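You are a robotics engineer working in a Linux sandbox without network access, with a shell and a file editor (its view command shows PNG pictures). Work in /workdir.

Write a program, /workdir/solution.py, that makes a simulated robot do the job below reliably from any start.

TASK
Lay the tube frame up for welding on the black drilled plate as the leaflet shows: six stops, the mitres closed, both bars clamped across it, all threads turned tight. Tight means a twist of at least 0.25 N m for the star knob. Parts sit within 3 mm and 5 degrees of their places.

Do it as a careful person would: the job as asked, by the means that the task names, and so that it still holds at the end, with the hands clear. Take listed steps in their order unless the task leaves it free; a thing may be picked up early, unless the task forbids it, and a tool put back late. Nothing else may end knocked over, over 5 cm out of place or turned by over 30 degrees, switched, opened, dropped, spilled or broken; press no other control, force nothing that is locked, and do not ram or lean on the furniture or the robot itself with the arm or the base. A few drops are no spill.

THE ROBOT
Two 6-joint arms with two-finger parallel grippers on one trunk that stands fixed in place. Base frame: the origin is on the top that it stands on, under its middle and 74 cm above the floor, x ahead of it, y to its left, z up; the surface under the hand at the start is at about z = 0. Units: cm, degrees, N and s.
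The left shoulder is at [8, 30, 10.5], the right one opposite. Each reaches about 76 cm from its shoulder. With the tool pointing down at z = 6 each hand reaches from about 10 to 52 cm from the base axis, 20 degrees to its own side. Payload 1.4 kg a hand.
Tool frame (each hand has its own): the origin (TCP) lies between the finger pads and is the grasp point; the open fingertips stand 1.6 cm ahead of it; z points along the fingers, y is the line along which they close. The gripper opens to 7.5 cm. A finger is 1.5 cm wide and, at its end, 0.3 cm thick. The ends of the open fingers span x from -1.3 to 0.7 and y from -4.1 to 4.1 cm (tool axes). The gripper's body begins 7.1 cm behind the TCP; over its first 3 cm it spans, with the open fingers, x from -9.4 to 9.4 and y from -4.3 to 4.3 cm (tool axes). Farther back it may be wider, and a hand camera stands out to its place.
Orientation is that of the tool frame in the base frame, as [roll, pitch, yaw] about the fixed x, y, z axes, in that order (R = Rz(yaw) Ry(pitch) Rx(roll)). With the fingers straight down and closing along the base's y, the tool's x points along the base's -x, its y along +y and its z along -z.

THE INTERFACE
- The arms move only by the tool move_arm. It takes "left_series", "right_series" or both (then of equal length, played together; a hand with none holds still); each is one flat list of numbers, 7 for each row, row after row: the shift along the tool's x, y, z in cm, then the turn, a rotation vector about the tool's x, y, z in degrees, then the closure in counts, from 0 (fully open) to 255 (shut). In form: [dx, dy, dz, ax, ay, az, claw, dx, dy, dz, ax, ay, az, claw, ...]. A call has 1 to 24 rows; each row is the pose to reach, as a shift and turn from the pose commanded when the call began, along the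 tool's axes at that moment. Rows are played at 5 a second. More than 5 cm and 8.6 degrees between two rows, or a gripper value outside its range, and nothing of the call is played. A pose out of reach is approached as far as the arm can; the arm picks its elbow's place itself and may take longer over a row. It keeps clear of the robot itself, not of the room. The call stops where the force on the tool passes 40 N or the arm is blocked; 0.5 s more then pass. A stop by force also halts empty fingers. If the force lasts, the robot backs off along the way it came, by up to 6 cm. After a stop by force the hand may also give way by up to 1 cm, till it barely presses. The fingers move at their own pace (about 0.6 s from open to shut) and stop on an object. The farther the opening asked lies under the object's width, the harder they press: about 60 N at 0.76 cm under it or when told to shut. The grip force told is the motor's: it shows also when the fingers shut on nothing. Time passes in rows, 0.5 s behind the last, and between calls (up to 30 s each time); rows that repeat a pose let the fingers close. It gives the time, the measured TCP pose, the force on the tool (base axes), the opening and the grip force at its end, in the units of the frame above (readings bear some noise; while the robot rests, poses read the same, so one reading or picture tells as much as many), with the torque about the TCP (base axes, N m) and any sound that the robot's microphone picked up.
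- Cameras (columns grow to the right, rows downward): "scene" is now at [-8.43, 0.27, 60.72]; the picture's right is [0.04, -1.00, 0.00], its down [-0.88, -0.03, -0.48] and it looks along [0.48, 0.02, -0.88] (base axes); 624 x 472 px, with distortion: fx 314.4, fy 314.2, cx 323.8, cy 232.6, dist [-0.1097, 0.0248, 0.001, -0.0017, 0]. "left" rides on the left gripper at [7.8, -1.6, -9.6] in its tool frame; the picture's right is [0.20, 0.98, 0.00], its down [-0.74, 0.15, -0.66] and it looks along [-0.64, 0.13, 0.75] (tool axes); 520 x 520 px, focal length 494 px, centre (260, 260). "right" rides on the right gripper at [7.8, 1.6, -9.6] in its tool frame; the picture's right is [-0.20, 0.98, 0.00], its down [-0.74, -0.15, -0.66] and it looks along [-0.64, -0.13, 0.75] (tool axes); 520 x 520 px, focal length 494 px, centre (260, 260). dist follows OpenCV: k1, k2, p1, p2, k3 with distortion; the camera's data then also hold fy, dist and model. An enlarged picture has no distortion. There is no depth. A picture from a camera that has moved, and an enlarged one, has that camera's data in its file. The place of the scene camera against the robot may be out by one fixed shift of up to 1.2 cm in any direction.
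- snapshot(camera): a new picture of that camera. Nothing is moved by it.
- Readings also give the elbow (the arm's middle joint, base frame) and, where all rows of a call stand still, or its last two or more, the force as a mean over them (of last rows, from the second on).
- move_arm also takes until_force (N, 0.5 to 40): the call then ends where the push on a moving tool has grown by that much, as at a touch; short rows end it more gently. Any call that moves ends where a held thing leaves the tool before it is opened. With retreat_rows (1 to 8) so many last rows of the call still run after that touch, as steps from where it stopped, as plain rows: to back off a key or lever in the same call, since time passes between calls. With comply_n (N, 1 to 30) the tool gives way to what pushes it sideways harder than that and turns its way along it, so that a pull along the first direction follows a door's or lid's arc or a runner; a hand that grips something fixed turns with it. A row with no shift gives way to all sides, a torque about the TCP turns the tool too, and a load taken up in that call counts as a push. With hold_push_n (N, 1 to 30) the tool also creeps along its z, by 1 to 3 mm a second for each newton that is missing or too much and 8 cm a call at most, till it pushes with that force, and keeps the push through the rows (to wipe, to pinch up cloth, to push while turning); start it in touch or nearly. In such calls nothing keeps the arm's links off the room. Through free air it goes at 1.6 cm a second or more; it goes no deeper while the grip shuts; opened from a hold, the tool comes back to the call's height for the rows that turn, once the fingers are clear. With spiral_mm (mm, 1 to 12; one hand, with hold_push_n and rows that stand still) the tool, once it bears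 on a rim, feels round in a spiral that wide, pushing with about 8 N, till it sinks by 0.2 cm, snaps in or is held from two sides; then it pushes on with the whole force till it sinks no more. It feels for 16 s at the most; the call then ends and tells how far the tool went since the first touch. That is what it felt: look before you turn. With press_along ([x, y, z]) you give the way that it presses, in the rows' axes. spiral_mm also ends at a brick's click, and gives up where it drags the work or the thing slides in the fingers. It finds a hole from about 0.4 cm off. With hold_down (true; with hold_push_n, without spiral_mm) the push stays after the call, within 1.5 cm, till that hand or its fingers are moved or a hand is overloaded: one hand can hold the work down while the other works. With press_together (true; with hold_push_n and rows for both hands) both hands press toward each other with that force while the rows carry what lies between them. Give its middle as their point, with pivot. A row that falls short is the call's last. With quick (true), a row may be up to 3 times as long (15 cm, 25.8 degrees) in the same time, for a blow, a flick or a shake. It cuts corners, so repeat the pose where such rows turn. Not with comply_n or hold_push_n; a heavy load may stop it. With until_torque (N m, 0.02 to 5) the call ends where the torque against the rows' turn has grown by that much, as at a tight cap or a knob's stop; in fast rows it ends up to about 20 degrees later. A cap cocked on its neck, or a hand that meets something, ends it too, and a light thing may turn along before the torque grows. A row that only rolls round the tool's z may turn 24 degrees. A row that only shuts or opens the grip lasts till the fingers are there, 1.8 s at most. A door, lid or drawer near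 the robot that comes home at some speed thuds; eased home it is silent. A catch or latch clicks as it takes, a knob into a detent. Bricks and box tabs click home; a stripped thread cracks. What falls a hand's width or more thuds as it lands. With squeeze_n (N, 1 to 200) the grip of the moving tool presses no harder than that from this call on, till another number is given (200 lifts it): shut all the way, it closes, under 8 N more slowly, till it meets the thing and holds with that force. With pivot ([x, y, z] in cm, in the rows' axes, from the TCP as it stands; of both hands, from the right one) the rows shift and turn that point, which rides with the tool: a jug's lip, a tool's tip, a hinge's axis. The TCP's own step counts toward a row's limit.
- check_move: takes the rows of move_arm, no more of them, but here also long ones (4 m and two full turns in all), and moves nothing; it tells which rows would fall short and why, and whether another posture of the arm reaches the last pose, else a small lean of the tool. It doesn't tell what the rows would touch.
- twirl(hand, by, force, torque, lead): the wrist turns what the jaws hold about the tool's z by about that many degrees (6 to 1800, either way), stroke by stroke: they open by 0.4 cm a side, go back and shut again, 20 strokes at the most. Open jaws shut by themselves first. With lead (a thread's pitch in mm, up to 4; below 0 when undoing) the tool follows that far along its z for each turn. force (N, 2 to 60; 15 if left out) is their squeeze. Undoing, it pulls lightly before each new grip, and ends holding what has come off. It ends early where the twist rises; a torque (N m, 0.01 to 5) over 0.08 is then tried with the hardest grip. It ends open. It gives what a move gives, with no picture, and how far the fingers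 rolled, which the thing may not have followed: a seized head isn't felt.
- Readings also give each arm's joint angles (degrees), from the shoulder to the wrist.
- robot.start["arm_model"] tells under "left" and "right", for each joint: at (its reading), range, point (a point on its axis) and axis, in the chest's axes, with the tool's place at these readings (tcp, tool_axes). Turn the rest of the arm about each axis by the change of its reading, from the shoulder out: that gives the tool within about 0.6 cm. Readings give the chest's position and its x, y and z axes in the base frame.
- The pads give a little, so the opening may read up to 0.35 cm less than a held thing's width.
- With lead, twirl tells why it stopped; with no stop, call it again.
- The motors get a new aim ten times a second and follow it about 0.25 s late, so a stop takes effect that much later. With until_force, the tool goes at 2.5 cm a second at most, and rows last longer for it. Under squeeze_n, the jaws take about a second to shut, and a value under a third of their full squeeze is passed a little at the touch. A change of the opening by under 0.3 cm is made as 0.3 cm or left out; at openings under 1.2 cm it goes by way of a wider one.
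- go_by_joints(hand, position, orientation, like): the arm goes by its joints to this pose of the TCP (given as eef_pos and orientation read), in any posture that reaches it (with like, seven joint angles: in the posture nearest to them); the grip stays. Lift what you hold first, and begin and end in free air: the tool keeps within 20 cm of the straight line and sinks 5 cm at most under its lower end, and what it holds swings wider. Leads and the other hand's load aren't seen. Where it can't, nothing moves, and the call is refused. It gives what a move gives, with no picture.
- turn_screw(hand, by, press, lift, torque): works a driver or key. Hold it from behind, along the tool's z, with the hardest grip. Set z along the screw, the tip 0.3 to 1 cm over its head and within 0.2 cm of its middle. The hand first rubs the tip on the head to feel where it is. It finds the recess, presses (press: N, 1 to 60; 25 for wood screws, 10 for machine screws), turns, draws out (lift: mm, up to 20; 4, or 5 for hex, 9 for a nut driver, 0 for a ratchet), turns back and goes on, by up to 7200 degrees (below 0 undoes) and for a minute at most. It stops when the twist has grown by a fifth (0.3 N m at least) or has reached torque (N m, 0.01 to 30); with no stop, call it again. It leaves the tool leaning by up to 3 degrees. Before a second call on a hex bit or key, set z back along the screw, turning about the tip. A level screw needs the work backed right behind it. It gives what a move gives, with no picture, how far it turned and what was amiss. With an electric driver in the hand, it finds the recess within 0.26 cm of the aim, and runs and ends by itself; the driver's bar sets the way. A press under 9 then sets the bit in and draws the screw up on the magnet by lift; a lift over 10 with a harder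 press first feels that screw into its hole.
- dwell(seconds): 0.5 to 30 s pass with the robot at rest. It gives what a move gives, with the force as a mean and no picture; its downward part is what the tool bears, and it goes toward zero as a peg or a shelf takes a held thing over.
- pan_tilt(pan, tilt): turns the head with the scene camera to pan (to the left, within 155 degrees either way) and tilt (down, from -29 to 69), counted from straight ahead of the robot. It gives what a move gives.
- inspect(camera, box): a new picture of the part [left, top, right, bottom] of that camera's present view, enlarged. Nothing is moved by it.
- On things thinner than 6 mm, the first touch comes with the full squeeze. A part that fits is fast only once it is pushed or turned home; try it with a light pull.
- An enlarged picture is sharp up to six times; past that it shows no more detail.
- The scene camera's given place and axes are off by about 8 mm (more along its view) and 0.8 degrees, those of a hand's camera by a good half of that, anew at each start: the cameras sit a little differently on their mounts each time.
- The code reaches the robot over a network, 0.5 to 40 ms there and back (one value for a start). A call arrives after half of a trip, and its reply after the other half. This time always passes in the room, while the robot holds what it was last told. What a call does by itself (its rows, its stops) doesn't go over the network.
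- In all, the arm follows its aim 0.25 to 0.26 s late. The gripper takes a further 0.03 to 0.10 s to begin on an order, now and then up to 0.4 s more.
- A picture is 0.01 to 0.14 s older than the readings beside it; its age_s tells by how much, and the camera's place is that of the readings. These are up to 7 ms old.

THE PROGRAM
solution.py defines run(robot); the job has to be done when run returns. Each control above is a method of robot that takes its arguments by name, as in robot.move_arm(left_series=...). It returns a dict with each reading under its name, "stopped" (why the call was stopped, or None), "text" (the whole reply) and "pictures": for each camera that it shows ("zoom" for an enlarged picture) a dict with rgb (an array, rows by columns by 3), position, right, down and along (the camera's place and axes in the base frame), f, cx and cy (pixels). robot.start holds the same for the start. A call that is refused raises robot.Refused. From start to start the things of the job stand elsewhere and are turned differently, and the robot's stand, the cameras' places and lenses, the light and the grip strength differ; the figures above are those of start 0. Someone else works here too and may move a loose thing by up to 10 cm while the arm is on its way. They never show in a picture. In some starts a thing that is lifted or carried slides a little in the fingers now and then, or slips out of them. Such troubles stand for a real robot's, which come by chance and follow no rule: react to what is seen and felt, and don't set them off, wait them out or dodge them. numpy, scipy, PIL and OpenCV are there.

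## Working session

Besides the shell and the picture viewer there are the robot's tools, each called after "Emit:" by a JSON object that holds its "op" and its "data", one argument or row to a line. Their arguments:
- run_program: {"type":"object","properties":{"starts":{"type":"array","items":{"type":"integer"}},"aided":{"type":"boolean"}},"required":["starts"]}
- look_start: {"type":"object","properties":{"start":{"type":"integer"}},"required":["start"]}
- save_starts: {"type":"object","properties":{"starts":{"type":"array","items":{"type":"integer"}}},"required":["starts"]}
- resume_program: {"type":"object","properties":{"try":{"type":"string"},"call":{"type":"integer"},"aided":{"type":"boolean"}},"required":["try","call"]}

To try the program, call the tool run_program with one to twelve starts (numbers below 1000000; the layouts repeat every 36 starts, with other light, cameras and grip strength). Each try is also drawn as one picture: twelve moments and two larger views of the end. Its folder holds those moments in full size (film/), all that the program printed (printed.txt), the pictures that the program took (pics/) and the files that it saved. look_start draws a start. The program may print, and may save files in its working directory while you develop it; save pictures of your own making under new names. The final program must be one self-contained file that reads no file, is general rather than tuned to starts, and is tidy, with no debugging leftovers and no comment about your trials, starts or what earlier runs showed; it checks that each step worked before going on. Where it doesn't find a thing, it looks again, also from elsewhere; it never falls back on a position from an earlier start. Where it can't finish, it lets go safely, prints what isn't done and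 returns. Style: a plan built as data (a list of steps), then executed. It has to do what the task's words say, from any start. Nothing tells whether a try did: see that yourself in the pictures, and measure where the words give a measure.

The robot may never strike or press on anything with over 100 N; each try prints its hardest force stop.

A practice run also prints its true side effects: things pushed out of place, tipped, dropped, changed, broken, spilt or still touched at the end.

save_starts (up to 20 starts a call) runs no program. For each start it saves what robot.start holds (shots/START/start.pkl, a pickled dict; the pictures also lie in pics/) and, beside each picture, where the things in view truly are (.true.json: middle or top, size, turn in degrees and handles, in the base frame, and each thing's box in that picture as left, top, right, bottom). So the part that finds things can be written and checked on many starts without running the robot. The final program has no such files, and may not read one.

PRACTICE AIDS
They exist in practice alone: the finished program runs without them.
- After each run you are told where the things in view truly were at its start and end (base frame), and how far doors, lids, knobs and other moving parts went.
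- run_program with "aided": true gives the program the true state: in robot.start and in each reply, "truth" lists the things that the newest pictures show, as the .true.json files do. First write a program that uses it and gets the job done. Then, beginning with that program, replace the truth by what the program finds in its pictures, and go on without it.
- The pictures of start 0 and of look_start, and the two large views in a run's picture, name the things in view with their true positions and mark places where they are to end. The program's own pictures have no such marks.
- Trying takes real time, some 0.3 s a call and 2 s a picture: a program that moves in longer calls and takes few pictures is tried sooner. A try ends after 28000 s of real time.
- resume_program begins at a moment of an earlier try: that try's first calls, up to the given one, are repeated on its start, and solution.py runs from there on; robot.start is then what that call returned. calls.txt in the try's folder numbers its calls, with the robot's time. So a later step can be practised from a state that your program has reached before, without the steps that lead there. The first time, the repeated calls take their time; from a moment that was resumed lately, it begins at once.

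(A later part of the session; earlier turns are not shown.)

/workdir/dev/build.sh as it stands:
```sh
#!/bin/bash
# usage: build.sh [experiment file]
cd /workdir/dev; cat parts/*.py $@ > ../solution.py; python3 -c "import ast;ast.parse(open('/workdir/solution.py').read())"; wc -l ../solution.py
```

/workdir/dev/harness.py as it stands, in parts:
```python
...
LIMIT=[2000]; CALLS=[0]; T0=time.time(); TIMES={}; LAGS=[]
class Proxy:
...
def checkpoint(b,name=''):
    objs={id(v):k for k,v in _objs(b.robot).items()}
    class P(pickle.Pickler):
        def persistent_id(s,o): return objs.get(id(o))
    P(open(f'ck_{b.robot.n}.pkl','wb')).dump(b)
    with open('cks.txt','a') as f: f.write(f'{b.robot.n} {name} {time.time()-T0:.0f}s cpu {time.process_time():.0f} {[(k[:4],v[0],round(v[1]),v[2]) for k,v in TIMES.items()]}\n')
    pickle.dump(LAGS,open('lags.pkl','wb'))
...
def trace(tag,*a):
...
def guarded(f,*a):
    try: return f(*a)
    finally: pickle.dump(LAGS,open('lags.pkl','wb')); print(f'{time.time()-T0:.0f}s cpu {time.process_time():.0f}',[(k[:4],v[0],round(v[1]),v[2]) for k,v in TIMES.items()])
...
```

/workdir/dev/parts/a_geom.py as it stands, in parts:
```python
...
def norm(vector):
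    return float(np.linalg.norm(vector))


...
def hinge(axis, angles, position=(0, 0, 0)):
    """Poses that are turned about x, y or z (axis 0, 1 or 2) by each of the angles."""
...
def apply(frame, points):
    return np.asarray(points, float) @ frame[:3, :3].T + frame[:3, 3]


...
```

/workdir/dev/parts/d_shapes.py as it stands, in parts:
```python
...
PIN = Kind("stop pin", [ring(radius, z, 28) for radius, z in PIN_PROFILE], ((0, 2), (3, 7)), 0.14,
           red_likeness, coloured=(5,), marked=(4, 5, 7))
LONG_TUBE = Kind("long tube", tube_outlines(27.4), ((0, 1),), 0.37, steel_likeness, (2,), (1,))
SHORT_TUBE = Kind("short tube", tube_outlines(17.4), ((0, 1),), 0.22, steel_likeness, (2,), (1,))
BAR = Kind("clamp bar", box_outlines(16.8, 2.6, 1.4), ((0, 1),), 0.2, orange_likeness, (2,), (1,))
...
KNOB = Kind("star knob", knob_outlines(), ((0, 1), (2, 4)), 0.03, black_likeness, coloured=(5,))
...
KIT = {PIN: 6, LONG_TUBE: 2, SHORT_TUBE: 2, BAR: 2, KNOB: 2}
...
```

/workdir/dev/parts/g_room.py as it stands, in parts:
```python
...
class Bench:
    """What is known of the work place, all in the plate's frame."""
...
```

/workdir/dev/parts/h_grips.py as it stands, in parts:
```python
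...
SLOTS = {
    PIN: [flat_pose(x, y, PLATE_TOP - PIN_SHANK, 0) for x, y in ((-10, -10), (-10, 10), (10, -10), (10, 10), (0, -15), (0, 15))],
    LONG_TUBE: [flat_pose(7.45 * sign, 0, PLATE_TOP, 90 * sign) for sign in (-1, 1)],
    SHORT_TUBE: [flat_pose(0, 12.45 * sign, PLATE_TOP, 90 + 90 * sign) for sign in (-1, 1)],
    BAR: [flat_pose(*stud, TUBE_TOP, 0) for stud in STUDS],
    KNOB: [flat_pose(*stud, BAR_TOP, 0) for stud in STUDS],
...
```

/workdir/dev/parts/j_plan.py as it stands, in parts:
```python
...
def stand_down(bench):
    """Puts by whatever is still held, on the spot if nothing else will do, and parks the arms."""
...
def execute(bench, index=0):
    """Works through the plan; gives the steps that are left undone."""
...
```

```bash
cd /workdir/dev; cat parts/i_skills.py
```

```text
# ---------------------------------------------------------------- picking up


def motion(kind, old, new):
    """The least motion that takes a part from one frame to another; a round part keeps its spin, a bar either end."""
    if kind is BAR and old[:3, 0] @ new[:3, 0] < 0:
        new = new @ hinge(2, 180)
    if kind.oblong:
        return new @ inverse(old)
    return pose(new[:3, 3], turn_onto(old[:3, 2], new[:3, 2])) @ pose(-old[:3, 3])


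def hover(bench, arm, tool, heights, back=0.0):
    """Travels to the first of these heights over a pose where the arm has room; back draws the hand away from it too."""
    aways = [way_out(tool) - share * back * tool[:3, 2] * (1, 1, 0) * (tool[2, 0] < 0) for share in (1, 0)]
    postures = arm.joints_near(np.array([shifted(tool, height * away) for away in aways for height in heights]))
    postures = postures[joint_room(postures) > 0]
    if not len(postures):
        raise Setback(f"the {arm.side} hand cannot get over its aim")
    bench.travel(arm, postures[np.minimum(arm.clearances(postures, bench.tall_solids(arm)).min(1), 1.5).argmax()])


def rise(arm, height, stride=1.0):
    """Lifts the hand straight off, as far toward that height as the arm reaches."""
    tool = arm.tool
    goals = np.array([shifted(tool, way_out(tool) * height * share) for share in np.linspace(1, 0.1, 10)])
    arm.slide(goals[(joint_room(arm.joints_near(goals)) > 0).argmax()], stride)


def refit(part, views, window=0.0):
    """A resting part fitted anew from near where it is believed to be."""
    trial = slide_part(part, views[0], window) if window else part
    tip = 4.0 if 3 < part.tilt < 85 else 0.2
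    spin = 0.1 if part.kind is PIN and part.tilt < 60 else 3 if part.kind.oblong else 10
    return fit_part(trial, views, (0.4, 0.4, 0.08, tip, tip, spin), pose(trial.middle))


def refind(bench, arm, part):
    """Looks at a loose part from the hand and gives the motion by which its place has been put right."""
    view = arm.look(bench.solids([part]))
    trials = [refit(trial, [view], window) for trial in spins_of(part) for window in (0.0, 0.7, 1.5)]
    found = max(trials, key=lambda trial: trial.support + 0.15 * (trial.colour + trial.ends) - 0.05 * norm(trial.middle - part.middle))
    trace("refind", found, view, found.frame[:3, 3] - part.frame[:3, 3])
    if found.seen < 0.15:
        return np.eye(4)
    if found.support + 0.2 * found.colour < 0.68 or norm(found.middle - part.middle) > 1.5:
        bench.phantoms.append(part)
        raise Setback(f"a {part.kind.name} is not where it was")
    change, part.frame = motion(part.kind, part.frame, found.frame), found.frame
    return change


def centred(part, tool):
    """The part in the tool's frame, once the shut pads have squared it."""
    frame = inverse(tool) @ part.frame
    across = frame[:3, 2] if abs(frame[1, 2]) > 0.7 else frame[:3, 1] if part.kind.oblong else Y - frame[:3, 2] * frame[1, 2]
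    frame = pose(rotation=turn_onto(across * np.sign(across[1]), Y)) @ frame
    return Part(part.kind, shifted(frame, -Y * apply(frame, part.kind.middle)[1]))


def width_of(held):
    return float(span(held.kind, inverse(held.frame)))


def holds(arm, held):
    return -0.6 < arm.opening - width_of(held) < 0.35


def check_grip(arm, held):
    if not holds(arm, held):
        raise Setback(f"the {arm.side} hand does not hold the {held.kind.name}")


def get_round(bench, move):
    """Brings the open fingers round the part of a carry or a drag, whose grasp is put right on the way."""
    arm, part, grasp = move.arm, move.part, move.grasp
    bench.use(arm)
    arm.set_fingers(move.opening)
    bench.failures.append(grasp)
    hover(bench, arm, grasp, (7, 6, HOVER), back=1.0)
    grasp = refind(bench, arm, part) @ grasp
    bench.failures[-1] = grasp
    if not arm.allows(arm.joints_near(np.array([raised(grasp, height) for height in (HOVER - 0.7, 2, 0)]))):
        raise Barred(f"the {arm.side} hand would meet the robot at the {part.kind.name}")
    hover(bench, arm, grasp, (HOVER, HOVER - 0.7))
    up = way_out(grasp)
    top = apply(part.frame, part.kind.skin)
    top = top[np.linalg.norm((top - grasp[:3, 3])[:, :2], axis=1) < 4]
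    entry = min(((top - grasp[:3, 3]) @ up).max() + FINGER_TIP + 0.3, HOVER - RUN_UP)
    for _ in range(3):
        arm.stroke(shifted(grasp, entry * up), up, [grasp])
        grasp = refind(bench, arm, part) @ grasp
        across = grasp[:3, 1]
        miss = (arm.tool - grasp)[:3, 3] @ np.column_stack([np.cross(across, up), across, up])
        trace("miss", miss)
        if (np.abs(miss) < (0.6 if part.kind.oblong else 0.3, 0.25, 0.35)).all():
            break
        if miss[2] < 0.5:
            arm.take_up(grasp)
        rise(arm, entry)
    else:
        raise Setback(f"the fingers do not get round the {part.kind.name}")
    move.grasp = grasp


def grip(bench, carry):
    """Takes hold of a part where it lies."""
    arm, part = carry.arm, carry.part
    get_round(bench, carry)
    held = centred(part, arm.tool)
    arm.set_fingers(0.0, 5)
    trace("grip", arm.opening, arm.reply[arm.side + "_grasp_force"])
    check_grip(arm, held)
    arm.held, bench.carry = held, carry
    bench.loose = [other for other in bench.loose if other is not part]
    bench.placed = {key: other for key, other in bench.placed.items() if other is not part}
    bench.failures.pop()


def drag_out(bench, kind):
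    """Drags a part of this kind that no proper grip gets at to where one may."""
    drag = min((drag for part in bench.loose if part.kind is kind and not bench.carry for arm in bench.arms.values()
                for drag in plan_drags(bench, arm, part)), key=lambda drag: drag.cost, default=None)
    if not drag or np.isinf(drag.cost):
        raise Setback(f"no {kind.name} is found that can be brought to its place")
    trace("drag", drag.cost, drag.arm.side, drag.grasp[:3, 3], (drag.route[-1] @ drag.grasp)[:3, 3], drag.opening, drag.arm.joints_at(drag.grasp).round())
    get_round(bench, drag)
    drag.arm.set_fingers(0.0, 5)
    trace("pinch", drag.arm.opening)
    drag.arm.follow(drag.arm.line([drag.arm.tool, *drag.route @ drag.grasp], 0.6))
    drag.arm.set_fingers(drag.opening)
    rise(drag.arm, 6.0)


def head_views(bench, part):
    """Enlarged scene pictures of a part: one, or one of either end of a long tube."""
    length = part.kind.size[0]
    spans = [(sign * (length / 2 - 3), 7) for sign in (-1, 1)] if length > 20 else [(0, max(5, length / 2 + 1.5))]
    views = [bench.head.zoom(apply(part.frame, part.kind.middle + offset * X), reach) for offset, reach in spans]
    for view in views:
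        view.screens = bench.solids([part]) + bench.arm_solids()
    return views


def between_ends(part, views):
    """A beam shifted along itself to where the head sees its ends, if it does."""
    trials = [Part(part.kind, part.frame @ pose(X * shift)) for shift in (0, -0.9, 0.9)]
    found = max((fit_part(trial, views, (0.4, 0.05, 0.05, 0.1, 0.2, 0.2), trial.frame, (0.45, 0.3, 0.15, 0.08)) for trial in trials),
                key=lambda trial: trial.support + trial.ends)
    shift = (inverse(part.frame) @ found.frame)[0, 3] if found.ends > 0.6 else 0.0
    return Part(part.kind, part.frame @ pose(X * shift), found.support, ends=found.ends)


def beam_in_hand(part, tool, view, others):
    """A held beam as the hand's view and the head's show it; it may have slid or swung between the pads."""
    pivot = pose(tool[:3, 3], part.frame[:3, :3])

    def fitted(trial, reaches):
        trial = fit_part(trial, [view], (0.12, 0.06, 0.25, 0.6, 4, 0.6), pivot, reaches)
        return trial, between_ends(trial, others)

    part = between_ends(part, others)
    near, far = fitted(part, (0.15, 0.08))
    if near.support < 0.8:
        swung = [Part(part.kind, nudge_about(pivot, np.array([0, 0, drop, 0, swing, 0])) @ part.frame)
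                 for drop in (0.5, 0, -0.5, -1) for swing in range(-40, 41, 5)]
        swung = sorted((fit_part(trial, [view], (0.3, 0.06, 0.25, 0.6, 4, 0.6), pivot) for trial in swung), key=lambda trial: -trial.support)
        best = max((fitted(trial, (0.15, 0.08)) for trial in swung[:6]), key=lambda pair: pair[0].support + pair[1].support)
        if best[0].support + best[1].support > near.support + far.support + 0.12:
            near, far = best
    trace("ends", far, *others, far.ends)
    return Part(part.kind, far.frame, near.support)


def round_in_hand(part, tool, view):
    """A held pin or knob as the hand's view shows it."""
    spread = (0.25, 0.06, 0.25, 0.6, 4, 8 if part.kind is KNOB else 0.6)
    found = max((fit_part(trial, [view], spread, tool) for trial in spins_of(part)), key=lambda trial: trial.merit)
    if found.support < 0.8:
        swung = [Part(part.kind, nudge_about(tool, np.array([0, 0, drop, 0, swing, 0])) @ found.frame)
                 for drop in (-0.5, 0, 0.5, 1) for swing in range(-30, 31, 10)]
        found = max([found] + [fit_part(trial, [view], spread, tool) for trial in swung],
                    key=lambda trial: trial.merit + 0.08 * (trial is found))
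    return found


def inspect_load(bench, arm, view):
    """Finds anew how the part sits in the fingers; gives it as it hangs in the room."""
    check_grip(arm, arm.held)
    tool = view.frame @ inverse(arm.camera) @ arm.tool
    part = Part(arm.held.kind, tool @ arm.held.frame)
    found = beam_in_hand(part, tool, view, head_views(bench, part)) if part.kind.oblong else round_in_hand(part, tool, view)
    trace("load", found, view, step_of(inverse(tool) @ found.frame @ inverse(arm.held.frame)))
    if found.support > 0.45:
        arm.held = Part(part.kind, inverse(tool) @ found.frame)
    return Part(part.kind, tool @ arm.held.frame)


# ---------------------------------------------------------------- putting down


def aim_at(bench, arm, slot):
    """Looks at the plate and the held part, and gives the tool pose that has the part in the slot."""
    view = bench.sight_plate(arm)
    trace("holes", view.holes, step_of(inverse(arm.camera) @ view.frame))
    part = inspect_load(bench, arm, view)
    return motion(part.kind, part.frame, slot) @ arm.tool


def height_over(arm, goal):
    return arm.tool[2, 3] - goal[2, 3]


def off(slot, along=0.0, inward=0.0, height=0.0, dip=0.0):
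    """The motion that takes a part out of its slot by so much, its +x end dipped by so many degrees."""
    return nudge_about(slot, np.array([along, inward, height, 0, dip, 0]))


def approach(bench, arm, slot, route):
    """Takes the held part along a route of offsets from its slot, once its aim holds at the first of them."""
    goal = aim_at(bench, arm, slot)
    up = (route[0] - route[1]) @ slot[:, 3]
    up = up[:3] / up[2]
    for _ in range(3):
        arm.stroke(route[0] @ goal, up)
        arm.take_up(route[0] @ goal)
        goal = aim_at(bench, arm, slot)
        miss = (arm.tool - route[0] @ goal)[:3, 3]
        trace("aim", miss, arm.trim)
        if norm(miss * (1, 1, 0.6)) < 0.2:
            break
    arm.stroke(route[0] @ goal, up, [offset @ goal for offset in route[1:]], 0.25)
    trace("enter", (arm.tool - route[-1] @ goal)[:3, 3], arm.reply[arm.side + "_force"])
    return goal


def circle(arm, middle, radii):
    """Goes once round a pose, level, at radii that grow from the first to the second."""
    steps = ring(1, 0, 12) * np.linspace(*radii, 12)[:, None]
    arm.follow(arm.joints_at(np.array([shifted(middle, step) for step in steps])))


def press(arm, goal, way, most):
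    """Pushes ever harder toward a pose, till the tool is there or the push has grown to most."""
    for force in np.arange(0, most + 0.1, 0.3):
        arm.push = force * way
        arm.follow(arm.joints_at(goal[None]))
        trace("push", force, (arm.tool - goal)[:3, 3], step_of(inverse(goal) @ arm.tool)[3:])
        if (arm.tool - goal)[:3, 3] @ way > -0.03:
            break


def touch_down(arm, goal):
    """Lowers the held part till it bears on what is under it, with a wiggle where it binds."""
    for _ in range(3):
        arm.slide(shifted(goal, -0.3 * Z), 0.4)
        trace("down", (arm.tool - goal)[:3, 3], arm.reply[arm.side + "_force"])
        if height_over(arm, goal) < 0.35:
            return
        circle(arm, shifted(goal, -0.7 * Z), (0.3, 0.5))
    raise Setback(f"the {arm.held.kind.name} sticks on its way down")


def feel_in(bench, arm, slot, level):
    """Lowers the held part into or onto a round mate that it meets at that height, spiralling on the rim if need be."""
    for attempt in range(4):
        inside = off(slot, height=level - 1.2)
        goal = approach(bench, arm, slot, [off(slot, height=level + 0.4), inside])
        rim = min(height_over(arm, goal), level + 0.2)
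        radii = np.linspace(0.1, 0.7 + 0.1 * attempt, 7)
        for span in zip(radii, radii[1:]):
            if height_over(arm, goal) < level - 0.65 or height_over(arm, goal) < rim - 0.3:
                return touch_down(arm, goal)
            circle(arm, shifted(goal, (rim - 0.55) * Z), span)
            trace("feel", (arm.tool - goal)[:3, 3], arm.reply[arm.side + "_force"])
        rise(arm, 1.5)
    raise Setback(f"the {arm.held.kind.name} does not go into its place")


def settle(bench, arm, slot, goal, within):
    """Sets the held beam down over again till its miss along, across and in heading is within these."""
    bias, level = np.zeros(6), np.array([1, 1, 0, 0, 0, 1])
    for _ in range(4):
        aim = nudge_about(slot, bias) @ goal
        arm.stroke(off(slot, height=0.1) @ aim, Z, [off(slot, height=-0.25) @ aim], 0.3)
        goal = aim_at(bench, arm, slot)
        miss = step_of(inverse(slot) @ arm.tool @ inverse(goal) @ slot)
        trace("settle", miss)
        if (np.abs(miss[level > 0]) < within).all():
            break
        bias -= 0.6 * miss * level
    if height_over(arm, goal) > 0.5:
        raise Setback(f"something lies under the {arm.held.kind.name}")
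    return goal


def work_in(arm, slot, goal):
    """Slides the held short tube to a pose with a dying sway, by which it finds the middle between two mitres."""
    bias = np.zeros(2)
    for sway in np.linspace(0.25, 0.0, 7):
        arm.follow(arm.joints_near(np.array([off(slot, bias[0] + sway * way, bias[1], -0.1) @ goal for way in (1, 1, -1, -1, 0)])))
        miss = ((goal - arm.tool)[:3, 3] @ slot[:3, :3])[:2]
        trace("work", miss, bias)
        if norm(miss) < 0.05:
            break
        bias += np.clip(miss * (0.4, 0.9), -0.15, 0.15)


def put_by(bench, carry):
    """Sets a part down on the table, where it rights itself if it hangs askew."""
    arm = carry.arm
    goal = aim_at(bench, arm, carry.slot)
    if gap(goal, carry.release)[1] > 12:
        goal = carry.release
    arm.stroke(shifted(goal, 2.5 * Z), Z, [shifted(goal, -0.3 * Z)])
    if height_over(arm, goal) > 0.6:
        arm.slide(shifted(goal, -1.2 * Z), 0.3)


def seat_stop(bench, carry):
    feel_in(bench, carry.arm, carry.slot, PIN_SHANK)


def lay_long_tube(bench, carry):
    arm, slot = carry.arm, carry.slot
    inside = off(slot, inward=0.2, height=STOP_HEIGHT - 1.2)
    goal = approach(bench, arm, slot, [off(slot, inward=0.35, height=STOP_HEIGHT + 0.4), inside])
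    if height_over(arm, inside @ goal) > 0.7:
        raise Setback("the long tube does not go down between the stops")
    true_long_tube(bench, arm, slot, goal)


def true_long_tube(bench, arm, slot, goal):
    """Midway between the plate's ends, and out against the stops."""
    goal = settle(bench, arm, slot, goal, (0.08, 0.3, 1.5))
    press(arm, off(slot, inward=-0.2, height=-0.15) @ goal, -slot[:3, 1], 1.5)


def lay_short_tube(bench, carry):
    """Against its stop with one end dipped, along to that mitre, the other end down, and in till the mitres close."""
    arm, slot = carry.arm, carry.slot
    rooms = {end: joint_room(arm.joints_at(off(slot, height=3.5, dip=DIP * end) @ carry.release)) for end in (-1, 1)}
    end = max(rooms, key=rooms.get)
    route = [off(slot, along * end, inward, height, DIP * end)
             for along, inward, height in ((-0.5, 0.3, 3.7), (-0.5, 0.15, 2.85), (-0.4, -0.35, 2.55), (0.35, -0.35, 2.5))]
    for force in (0.6, 2.4, 4.2):
        goal = approach(bench, arm, slot, route)
        press(arm, off(slot, 0.45 * end, -0.35, 2.5, DIP * end) @ goal, end * slot[:3, 0], force)
        arm.push = np.minimum(1, 0.6 / (norm(arm.push) + 1e-6)) * arm.push
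        arm.follow(arm.line([route[-1] @ goal, *(off(slot, 0.45 * end, -0.35, height) @ goal for height in (1.4, 0.5))], 0.3))
        arm.push = np.zeros(3)
        trace("level", (arm.tool - goal)[:3, 3], step_of(inverse(goal) @ arm.tool)[3:], arm.reply[arm.side + "_force"])
        if height_over(arm, goal) < 1.25:
            break
        rise(arm, 2.5)
    else:
        raise Setback("the short tube does not go down between its stop and the mitres")
    touch_down(arm, off(slot, inward=-0.1) @ goal)
    work_in(arm, slot, off(slot, inward=0.16) @ aim_at(bench, arm, slot))


def lay_bar(bench, carry):
    feel_in(bench, carry.arm, carry.slot, STUD_TOP - TUBE_TOP)


def true_bar(bench, arm, slot, goal):
    settle(bench, arm, slot, goal, (0.2, 0.2, 1.5))


def start_knob(bench, carry):
    """Sets the knob on its stud and turns it on, till it stays there against a light pull."""
    arm, slot = carry.arm, carry.slot
    for _ in range(3):
        goal = approach(bench, arm, slot, [off(slot, height=1.5), off(slot, height=0.5)])
        path = winding_path(arm, shifted(goal, 0.6 * Z), slot[:3, 3])
        if len(path) < 7:
            raise Setback(f"the {arm.side} hand has no room to turn the star knob")
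        arm.follow(path[1:], until_torque=WINDING_TORQUE)
        before = arm.tool
        arm.slide(shifted(before, 0.9 * Z), 0.3)
        trace("pull", len(path), height_over(arm, before), (before - goal)[:3, 3], arm.reply[arm.side + "_force"])
        if height_over(arm, before) < 0.5:
            arm.slide(before, 0.3)
            return
        rise(arm, 1.5)
        hover(bench, arm, carry.release, (HOVER,))
    raise Setback("the star knob does not take the thread")


SETTERS = {PIN: seat_stop, LONG_TUBE: lay_long_tube, SHORT_TUBE: lay_short_tube, BAR: lay_bar, KNOB: start_knob}


def let_go(bench, arm):
    """Opens the fingers and draws them off; gives the part as it is believed to lie."""
    part, width = Part(arm.held.kind, arm.tool @ arm.held.frame), width_of(arm.held)
    arm.held = bench.carry = None
    bench.loose.append(part)
    arm.relax()
    arm.set_fingers(width + 2 * RELEASE_GAP)
    rise(arm, 6.0, 0.7)
    return part


def set_down(bench, arm):
    """Lowers the held part where it is, till it bears on something, and lets go."""
    for _ in range(40):
        goal = shifted(arm.tool, -Z)
        arm.slide(goal, 0.5)
        if height_over(arm, goal) > 0.6:
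            break
    let_go(bench, arm)


def offset_from(part, slot):
    """Shifts and turns of a part from its slot, in the slot's axes."""
    return step_of(inverse(slot) @ motion(part.kind, slot, part.frame) @ slot)


def measure(part, slot, views):
    """The part fitted as one that has gone into its slot: a beam lies level there, a round part stands on its axis."""
    along, across, height, _, _, yaw = offset_from(part, slot)
    if part.kind.oblong:
        return fit_part(Part(part.kind, slot @ flat_pose(along, across, 0, yaw)), views, (0.3, 0.3, 0.02, 0.1, 0.1, 2))
    spread = (0.05, 0.05, 0.4, 0.5, 0.5, 10 if part.kind is KNOB else 0.1)
    return max((fit_part(trial, views, spread) for level in (0, max(height, 0.4))
                for trial in spins_of(Part(part.kind, slot @ pose(level * Z)))), key=lambda found: found.support)


def is_seated(part, slot):
    """Whether a part has gone into its slot, if perhaps askew."""
    offset = np.abs(offset_from(part, slot))
    limits = (0.9, 0.9, 0.3, 4, 4, 12) if part.kind.oblong else (0.3, 0.3, 1.4 if part.kind is KNOB else 0.35, 5, 5, 180)
    return part.support > 0.45 and (offset < limits).all()


def leave_in(bench, arm, number):
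    """Lets go of a part in its slot and checks that it lies there; what is in doubt is left for the next survey."""
    part = let_go(bench, arm)
    slot = SLOTS[part.kind][number]
    views = [bench.sight_plate(arm, without=[part])] + (head_views(bench, part) if part.kind.oblong else [])
    found = measure(part, slot, views)
    trace("measure", found, *views, offset_from(found, slot))
    bench.loose.remove(part)
    bench.placed[part.kind, number] = found if is_seated(found, slot) else part
    if not is_seated(found, slot):
        raise Setback(f"the {part.kind.name} is not seen to lie where it was put")


def deliver(bench, carry):
    """Takes the held part to where a carry ends, and leaves it there."""
    arm = carry.arm
    bench.failures.append(carry.release)
    hover(bench, arm, carry.release, (6, HOVER))
    (SETTERS[carry.part.kind] if on_plate(carry.slot[:3, 3]) else put_by)(bench, carry)
    bench.failures.pop()
    if carry.number is None:
        let_go(bench, arm).frame = carry.slot
    else:
        leave_in(bench, arm, carry.number)


def regrip(bench, kind, number):
    """Takes hold of a part that lies in its slot; gives the arm."""
    part = bench.placed[kind, number]
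    reaches = {arm: pick_reach(bench, arm, part) for arm in bench.arms.values()}
    carry = min((carry_of(arm, part, reach, reach) for arm, reach in reaches.items()), key=lambda carry: carry.cost)
    if np.isinf(carry.cost):
        raise Setback(f"the {kind.name} cannot be gripped where it lies")
    grip(bench, carry)
    return carry.arm


# ---------------------------------------------------------------- tightening

WINDING_HEIGHT = BAR_TOP + 3.1
WINDING_OPENING = 6.5
WINDING_TORQUE = 0.3
TIGHT_TORQUE = 0.55


def winding_stroke(bench, arm, stud):
    """The longest stroke in which the hand can turn a knob on this stud: its first pose and its postures."""
    tools = np.array([tool_pose((*stud, WINDING_HEIGHT), yaw) for yaw in np.arange(0, 360, WINDING_STEP)])
    strokes = [(np.eye(4), np.zeros((0, 6)))]
    for tool in tools[joint_room(arm.joints_near(raised(tools, HOVER))) > 0]:
        path = winding_path(arm, tool, tool[:3, 3])
        if len(path):
            strokes.append((tool, path[np.minimum.accumulate(arm.clearances(path, bench.fixtures[-3:]).min(1)) > 1.0]))
    return max(strokes, key=lambda stroke: len(stroke[1]) - stroke[1][:, 3].max(initial=70) / 10)


def holds_twist(arm, path):
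    """Turns on in small steps till the soft wrist trails by as much as the wanted twist bends it."""
    for goal in [posture for pair in zip(path[:6], path[1:]) for posture in np.linspace(*pair, 4)[1:]]:
        arm.follow([goal])
        twist = step_of(inverse(forward(arm.side, arm.posture)) @ forward(arm.side, goal))[5] / SOFTNESS[5]
        trace("twist", twist, arm.reply[arm.side + "_moment"][2])
        if twist > TIGHT_TORQUE and arm.reply[arm.side + "_moment"][2] > TIGHT_TORQUE:
            return True
    return False


def tighten(bench, number):
    """Winds a started knob down, stroke by stroke, till it is tight."""
    knob = bench.placed[KNOB, number]
    strokes = {arm: winding_stroke(bench, arm, STUDS[number]) for arm in bench.arms.values()}
    arm = max(strokes, key=lambda arm: (len(strokes[arm][1]), -norm(apply(bench.base, arm_foot(arm.side))[:2] - STUDS[number])))
    (tool, path), stiff = strokes[arm], False
    if len(path) < 5:
        raise Setback("no hand has room to turn the star knob")
    bench.use(arm)
    arm.set_fingers(WINDING_OPENING)
    hover(bench, arm, tool, (HOVER,))
    bench.sight_plate(arm)
    arm.stroke(shifted(tool, 2.0 * Z), Z, [tool])
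    path = winding_path(arm, tool, tool[:3, 3])[:len(path)]
    for _ in range(math.ceil(10 * 360 / WINDING_STEP / len(path))):
        arm.set_fingers(0.0, 3)
        check_grip(arm, centred(knob, arm.tool))
        if stiff and holds_twist(arm, path):
            bench.tight.add(number)
            break
        stiff = not stiff and not arm.follow(path[1:], until_torque=WINDING_TORQUE)
        trace("wind", len(path), stiff, arm.tool[:3, 3], arm.reply[arm.side + "_moment"][2])
        arm.set_fingers(WINDING_OPENING, 2)
        arm.follow(path[:np.abs(path - arm.q).sum(1).argmin() + 1:3][::-1], quick=True)
    arm.relax()
    arm.set_fingers(WINDING_OPENING)
    rise(arm, 6.0, 0.7)
    if number not in bench.tight:
        bench.loose.append(bench.placed.pop((KNOB, number)))
        raise Setback("the star knob turns without getting tight")
    knob.frame = SLOTS[KNOB][number]
```

```bash
cd /workdir/dev; cat parts/j_plan.py
```

```text
# ---------------------------------------------------------------- the steps

MOST_SETBACKS = 30
CLOSED_GAP = 0.12


def seen_from_head(bench, key):
    """A placed part as enlarged scene pictures show it now."""
    part = bench.placed[key]
    views = head_views(bench, part)
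    found = measure(part, SLOTS[key[0]][key[1]], views)
    trace("head", found, *views, offset_from(found, SLOTS[key[0]][key[1]]))
    return found


def covered(bench, kind):
    """Whether a part lies on top of those of this kind."""
    return kind.oblong and any(other is KNOB or other is BAR and kind is not BAR for other, _ in bench.placed)


def survey(bench):
    """With both arms out of the way, checks what has been placed and finds all that lies loose."""
    bench.use(None)
    view = bench.head.panorama()
    bench.head.register(view, FINE_DOUBT)
    for key in [key for key in bench.placed if key[0] is not KNOB or key[1] not in bench.tight]:
        found = seen_from_head(bench, key)
        if is_seated(found, SLOTS[key[0]][key[1]]):
            bench.placed[key] = found
        elif found.seen > 0.3 and not covered(bench, key[0]):
            del bench.placed[key]
    bench.take_stock(view)
    for part in [part for part in bench.loose if part.kind in SLOTS]:
        for number, slot in enumerate(SLOTS[part.kind]):
            if is_seated(part, slot):
                bench.loose.remove(part)
                bench.placed[part.kind, number] = part


def calibrate(bench, side):
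    bench.calibrate(bench.arms[side])


def find_all(bench):
    if bench.missing():
        bench.search(list(KIT) + [BLOCK])


def lay_all(bench, kind):
    """Brings every part of a kind into a slot, by way of a spot between where one grip cannot do it."""
    for _ in range(4 * KIT[kind] + 20):
        if all((kind, number) in bench.placed for number in range(KIT[kind])):
            return
        if not bench.carry and not any(part.kind is kind for part in bench.loose):
            bench.search([kind])
        carry = plan_carry(bench, kind)
        if not carry:
            drag_out(bench, kind)
            survey(bench)
            continue
        trace("carry", kind.name, carry.arm.side, carry.number, carry.cost, carry.part.frame[:3, 3], carry.slot[:3, 3],
              carry.arm.joints_at(carry.grasp).round(), carry.arm.joints_at(carry.release).round(), carry.opening)
        if not bench.carry:
            try:
                grip(bench, carry)
            except Barred:
                continue
            rise(carry.arm, 6.0)
        deliver(bench, carry)
        checkpoint(bench, kind.name)
    raise Setback(f"a {kind.name} does not get to its place")


def true_up(bench, kind, setter, within):
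    """Sets right each beam whose miss along, across or in heading is beyond these."""
    for number, slot in 2 * list(enumerate(SLOTS[kind])):
        if not covered(bench, kind) and (np.abs(offset_from(bench.placed[kind, number], slot)[[0, 1, 5]]) > within).any():
            arm = regrip(bench, kind, number)
            setter(bench, arm, slot, aim_at(bench, arm, slot))
            leave_in(bench, arm, number)


def mitre_gap(bench, slot, end):
    """Width of the dark line in the mitre at one end of a short tube's slot."""
    corner = slot @ flat_pose(7.45 * end, 0, 2.5, -45 if end > 0 else 45)
    view = bench.head.zoom(corner[:3, 3], 4)
    profile = np.median(sample(view.grey, view.project(apply(corner, level_grid((-1, -0.8), (1, 0.8), 0, 50)))), 0)
    steel = min(np.median(profile[:15]), np.median(profile[-15:]))
    return ramp(1 - profile / steel, 0.1, 0.5).sum() / 50


def close_mitres(bench):
    """Slides each short tube toward whichever of its mitres gapes, as far as its place allows."""
    for number, slot in 2 * list(enumerate(SLOTS[SHORT_TUBE])) * (not covered(bench, SHORT_TUBE)):
        bench.use(None)
        behind, ahead = (mitre_gap(bench, slot, end) for end in (-1, 1))
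        bench.placed[SHORT_TUBE, number] = seen_from_head(bench, (SHORT_TUBE, number))
        now = offset_from(bench.placed[SHORT_TUBE, number], slot)[:2]
        wanted = now + np.array([ahead - behind, ahead + behind]) / math.sqrt(2) + (0, 0.03)
        wanted *= min(1.0, 0.24 / norm(wanted))
        trace("mitres", number, behind, ahead, now, wanted)
        if max(behind, ahead) > CLOSED_GAP and norm(wanted - now) > 0.07 or norm(now) > 0.29:
            arm = regrip(bench, SHORT_TUBE, number)
            work_in(arm, slot, off(slot, *wanted) @ aim_at(bench, arm, slot))
            leave_in(bench, arm, number)
    checkpoint(bench, "mitres")


def tighten_all(bench):
    for number in range(KIT[KNOB]):
        if number not in bench.tight:
            tighten(bench, number)


def check_work(bench):
    """With the hands clear, looks at every placed part once more; gives up on one that is off its place and clamped."""
    bench.use(None)
    for kind, number in bench.placed:
        found, slot = seen_from_head(bench, (kind, number)), SLOTS[kind][number]
        offset = offset_from(found, slot)
        if found.seen > 0.3 and not is_seated(found, slot) and not covered(bench, kind) and not bench.tight:
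            raise Setback(f"a {kind.name} has left its place")
        if found.seen > 0.3 and (found.support < 0.45 or norm(offset[:3]) > 0.35 or norm(offset[3:]) > 5) and bench.tight:
            print(f"Not done: {kind.name} {number + 1} seems to be off its place.")


# ---------------------------------------------------------------- the plan


@dataclass
class Step:
    aim: str
    action: callable
    arguments: tuple = ()


PLAN = [
    Step("look over the bench", survey),
    Step("learn the left arm's errors", calibrate, ("left",)),
    Step("learn the right arm's errors", calibrate, ("right",)),
    Step("find what the head does not see", find_all),
    Step("set the six stops", lay_all, (PIN,)),
    Step("lay the long tubes", lay_all, (LONG_TUBE,)),
    Step("true up the long tubes", true_up, (LONG_TUBE, true_long_tube, (0.16, 0.25, 1.2))),
    Step("lay the short tubes", lay_all, (SHORT_TUBE,)),
    Step("close the mitres", close_mitres),
    Step("check the frame", check_work),
    Step("lay the bars across", lay_all, (BAR,)),
    Step("square the bars", true_up, (BAR, true_bar, (0.3, 0.3, 2.5))),
    Step("start the star knobs", lay_all, (KNOB,)),
    Step("tighten the star knobs", tighten_all),
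    Step("check the work", check_work),
]


def first_open(bench, reached):
    """The step to go on with: an earlier one, if a part that it placed has left its slot or may have been pushed."""
    for index, step in enumerate(PLAN[:reached + 1]):
        if step.action is lay_all and sum(kind in step.arguments for kind, _ in bench.placed) < KIT[step.arguments[0]]:
            return index - (PLAN[index - 1].action is true_up and not bench.carry)
    return reached


def free_hands(bench):
    """Takes the strain off both arms, opens fingers that hold nothing and lifts the hands off the work."""
    for arm in bench.arms.values():
        arm.relax()
        if arm.held and not holds(arm, arm.held):
            arm.held = bench.carry = None
        if not arm.held and arm.claw == 255:
            arm.set_fingers(min(arm.opening + 1.5, FULL_OPENING))
        if arm.tool[2, 3] < 13:
            with suppress(Barred):
                rise(arm, 5.0)


def recover(bench):
    """After a setback: looks round anew, unless a part is still well held."""
    free_hands(bench)
    if bench.carry:
        bench.carry.setbacks += 1
    else:
        survey(bench)


def stand_down(bench):
    """Puts by whatever is still held, on the spot if nothing else will do, and parks the arms."""
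    for _ in range(3):
        try:
            free_hands(bench)
            if bench.carry:
                carry = bench.carry
                picks = {carry.arm: pick_reach(bench, carry.arm, carry.part)}
                relay = carry.setbacks < 4 and plan_relay(bench, carry.part, picks, {(carry.arm, 0): picks[carry.arm]})
                carry.setbacks = 4
                deliver(bench, relay) if relay else set_down(bench, carry.arm)
            return bench.use(None)
        except (Setback, bench.robot.Refused) as trouble:
            print(f"While letting go: {trouble}")


def execute(bench, index=0):
    """Works through the plan; gives the steps that are left undone."""
    setbacks, troubled = 0, False
    while index < len(PLAN) and setbacks < MOST_SETBACKS:
        try:
            if troubled:
                recover(bench)
                index, troubled = first_open(bench, index), False
                checkpoint(bench, f"recovered, step {index}")
            trace("STEP", index, PLAN[index].aim, bench.arms["left"].reply["t"], bench.arms["right"].reply["t"])
            PLAN[index].action(bench, *PLAN[index].arguments)
            index += 1
            checkpoint(bench, f"step {index} next")
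        except (Setback, bench.robot.Refused) as trouble:
            print(f"While trying to {PLAN[index].aim}: {trouble}")
            trace("SETBACK", trouble)
            setbacks, troubled = setbacks + 1, True
    return PLAN[index:]


def run(robot):
    try:
        bench = Bench(robot)
    except Setback as trouble:
        print(f"Nothing is done: {trouble}.")
        return
    undone = execute(bench)
    stand_down(bench)
    for step in undone:
        print(f"Not done: {step.aim}.")
```

```bash
cd /workdir/dev; cat > expA.py <<'E'

MOST_SETBACKS=12
LIMIT[0]=2600
def _judge(robot,b):
    t=robot.snapshot(camera='scene').get('truth')
    if not t: return
    trace('endtruth',[(x['name'][:6],*x['centre'],x['yaw'],x.get('tilt')) for x in t if 'leaf' not in x['name']])
    names={'stop p':PIN,'long m':LONG_TUBE,'short ':SHORT_TUBE,'orange':BAR,'star k':KNOB}
    T=[(names[x['name'][:6]],np.array(x['centre']),x['yaw'],x.get('tilt') or 0) for x in t if x['name'][:6] in names]
    A,B=[],[]
    for k,c,_,_ in T:
        p=apply(b.base,c)
        for S in SLOTS[k]*(k is PIN):
            if norm((p-S[:3,3])[:2])<1.7: A.append(c[:2]); B.append(S[:2,3])
    if len(A)<3: return
    A,B=np.array(A),np.array(B); a,bb=A-A.mean(0),B-B.mean(0)
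    ang=math.atan2((a[:,0]*bb[:,1]-a[:,1]*bb[:,0]).sum(),(a*bb).sum()); R=hinge(2,math.degrees(ang))[:2,:2]
    out=[]
    for k in list(KIT)[1:]:
        for S in SLOTS[k]:
            c=min([x for x in T if x[0] is k],key=lambda x:norm(R@(x[1][:2]-A.mean(0))+B.mean(0)-S[:2,3]),default=None)
            if c is None: out.append(k.name[:2]+' none'); continue
            d=(R@(c[1][:2]-A.mean(0))+B.mean(0)-S[:2,3])@S[:2,:2]; yaw=(c[2]+math.degrees(ang)+45)%90-45
            out.append(f'{k.name[:2]} {d[0]:.2f},{d[1]:.2f} z{c[1][2]}'+(f' y{yaw:.1f}' if k.oblong else '')+(f' t{c[3]}' if c[3] else '')+('!!' if norm(d)>0.27 else ''))
    print('TRUE pins',len(A),'|',' | '.join(out)); trace('TRUE',' | '.join(out))
def _run(robot):
    bench=Bench(robot)
    undone=execute(bench)
    stand_down(bench)
    for step in undone: print(f"Not done: {step.aim}.")
    checkpoint(bench,'end'); _judge(robot,bench)
def run(robot): guarded(_run,Proxy(robot))
E
./build.sh harness.py expA.py; cat /tmp/ps0.txt /tmp/ps1.txt; cat parts/a_geom.py | head -120
```

```text
2710 ../solution.py
0: | st r8 r8 r8 r9 l9 l9 | lo l10 l15 | sh l12 l12 | cl r11 r11 | st r8 r*20 l10 38s
2: | st r8 r8 r9 l10 l11 r11 | lo l9 l*22 l10 | sh l12 l17 | cl r10 r11 | st r8 r*16 l8 37s
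4: | st r8 r8 l9 r9 r10 r13 | lo l10 l11 | sh l12 l14 | cl r9 r10 | st r8 l9 26s
import math
import re
from contextlib import suppress
from dataclasses import dataclass
from functools import cached_property, lru_cache, partial, reduce
from itertools import product

import cv2
import numpy as np
from scipy.optimize import linear_sum_assignment
from scipy.sparse.csgraph import dijkstra
from scipy.spatial import ConvexHull
from scipy.spatial.transform import Rotation

# ---------------------------------------------------------------- geometry

X, Y, Z = np.eye(3)


def norm(vector):
    return float(np.linalg.norm(vector))


def unit(vector):
    return vector / (np.linalg.norm(vector, axis=-1, keepdims=True) + 1e-12)


def wrap(angle, period=360.0):
    return (angle + period / 2) % period - period / 2


def heading(vector):
    return np.degrees(np.arctan2(vector[..., 1], vector[..., 0]))


def angle_between(first, second):
    return np.degrees(np.arccos(np.clip((unit(first) * unit(second)).sum(-1), -1, 1)))


def turn(vector):
    """Rotation matrix of a rotation vector in degrees."""
    return cv2.Rodrigues(np.radians(np.asarray(vector, float)))[0]


def turn_vector(matrix):
    vectors = Rotation.from_matrix(matrix[..., :3, :3].reshape(-1, 3, 3)).as_rotvec()
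    return np.degrees(vectors).reshape(matrix.shape[:-2] + (3,))


def turn_onto(first, second):
    """Shortest rotation that takes one direction onto another."""
    axis = np.cross(first, second)
    return turn(unit(axis if norm(axis) > 1e-9 else np.cross(first, (0.6, 0.8, 0))) * angle_between(first, second))


def pose(position=(0, 0, 0), rotation=None):
    result = np.eye(4)
    result[:3, 3] = position
    if rotation is not None:
        result[:3, :3] = rotation
    return result


def hinge(axis, angles, position=(0, 0, 0)):
    """Poses that are turned about x, y or z (axis 0, 1 or 2) by each of the angles."""
    angles = np.radians(angles)
    result = np.tile(pose(position), angles.shape + (1, 1))
    a, b = (axis + 1) % 3, (axis + 2) % 3
    result[..., a, a] = result[..., b, b] = np.cos(angles)
    result[..., b, a] = np.sin(angles)
    result[..., a, b] = -np.sin(angles)
    return result


def flat_pose(x, y, z, yaw):
    return hinge(2, yaw, (x, y, z))


def inverse(frame):
    return np.linalg.inv(frame)


def apply(frame, points):
    return np.asarray(points, float) @ frame[:3, :3].T + frame[:3, 3]


def nudge(step):
    """Small motion from three shifts (cm) and three turns (degrees)."""
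    return pose(step[:3], turn(step[3:6]))


def nudge_about(pivot, step):
    return pivot @ nudge(step) @ inverse(pivot)


def step_of(motion):
    return np.concatenate([motion[..., :3, 3], turn_vector(motion)], -1)


def shifted(frame, shift):
    return pose(shift) @ frame


def between(first, second, share):
    return first @ nudge(step_of(inverse(first) @ second) * share)


def gap(first, second):
    """Distance (cm) and angle (degrees) between two poses."""
    step = step_of(inverse(first) @ second)
    return norm(step[:3]), norm(step[3:])


def ring(radius, z, count):
    angles = np.arange(count) * 2 * np.pi / count
    return np.stack([radius * np.cos(angles), radius * np.sin(angles), np.full(count, float(z))], 1)


def solve(residual, start, spread, scale, rounds=6):
    """Robust Gauss-Newton fit of parameters that are believed within spread of zero; also gives their certainty."""
```

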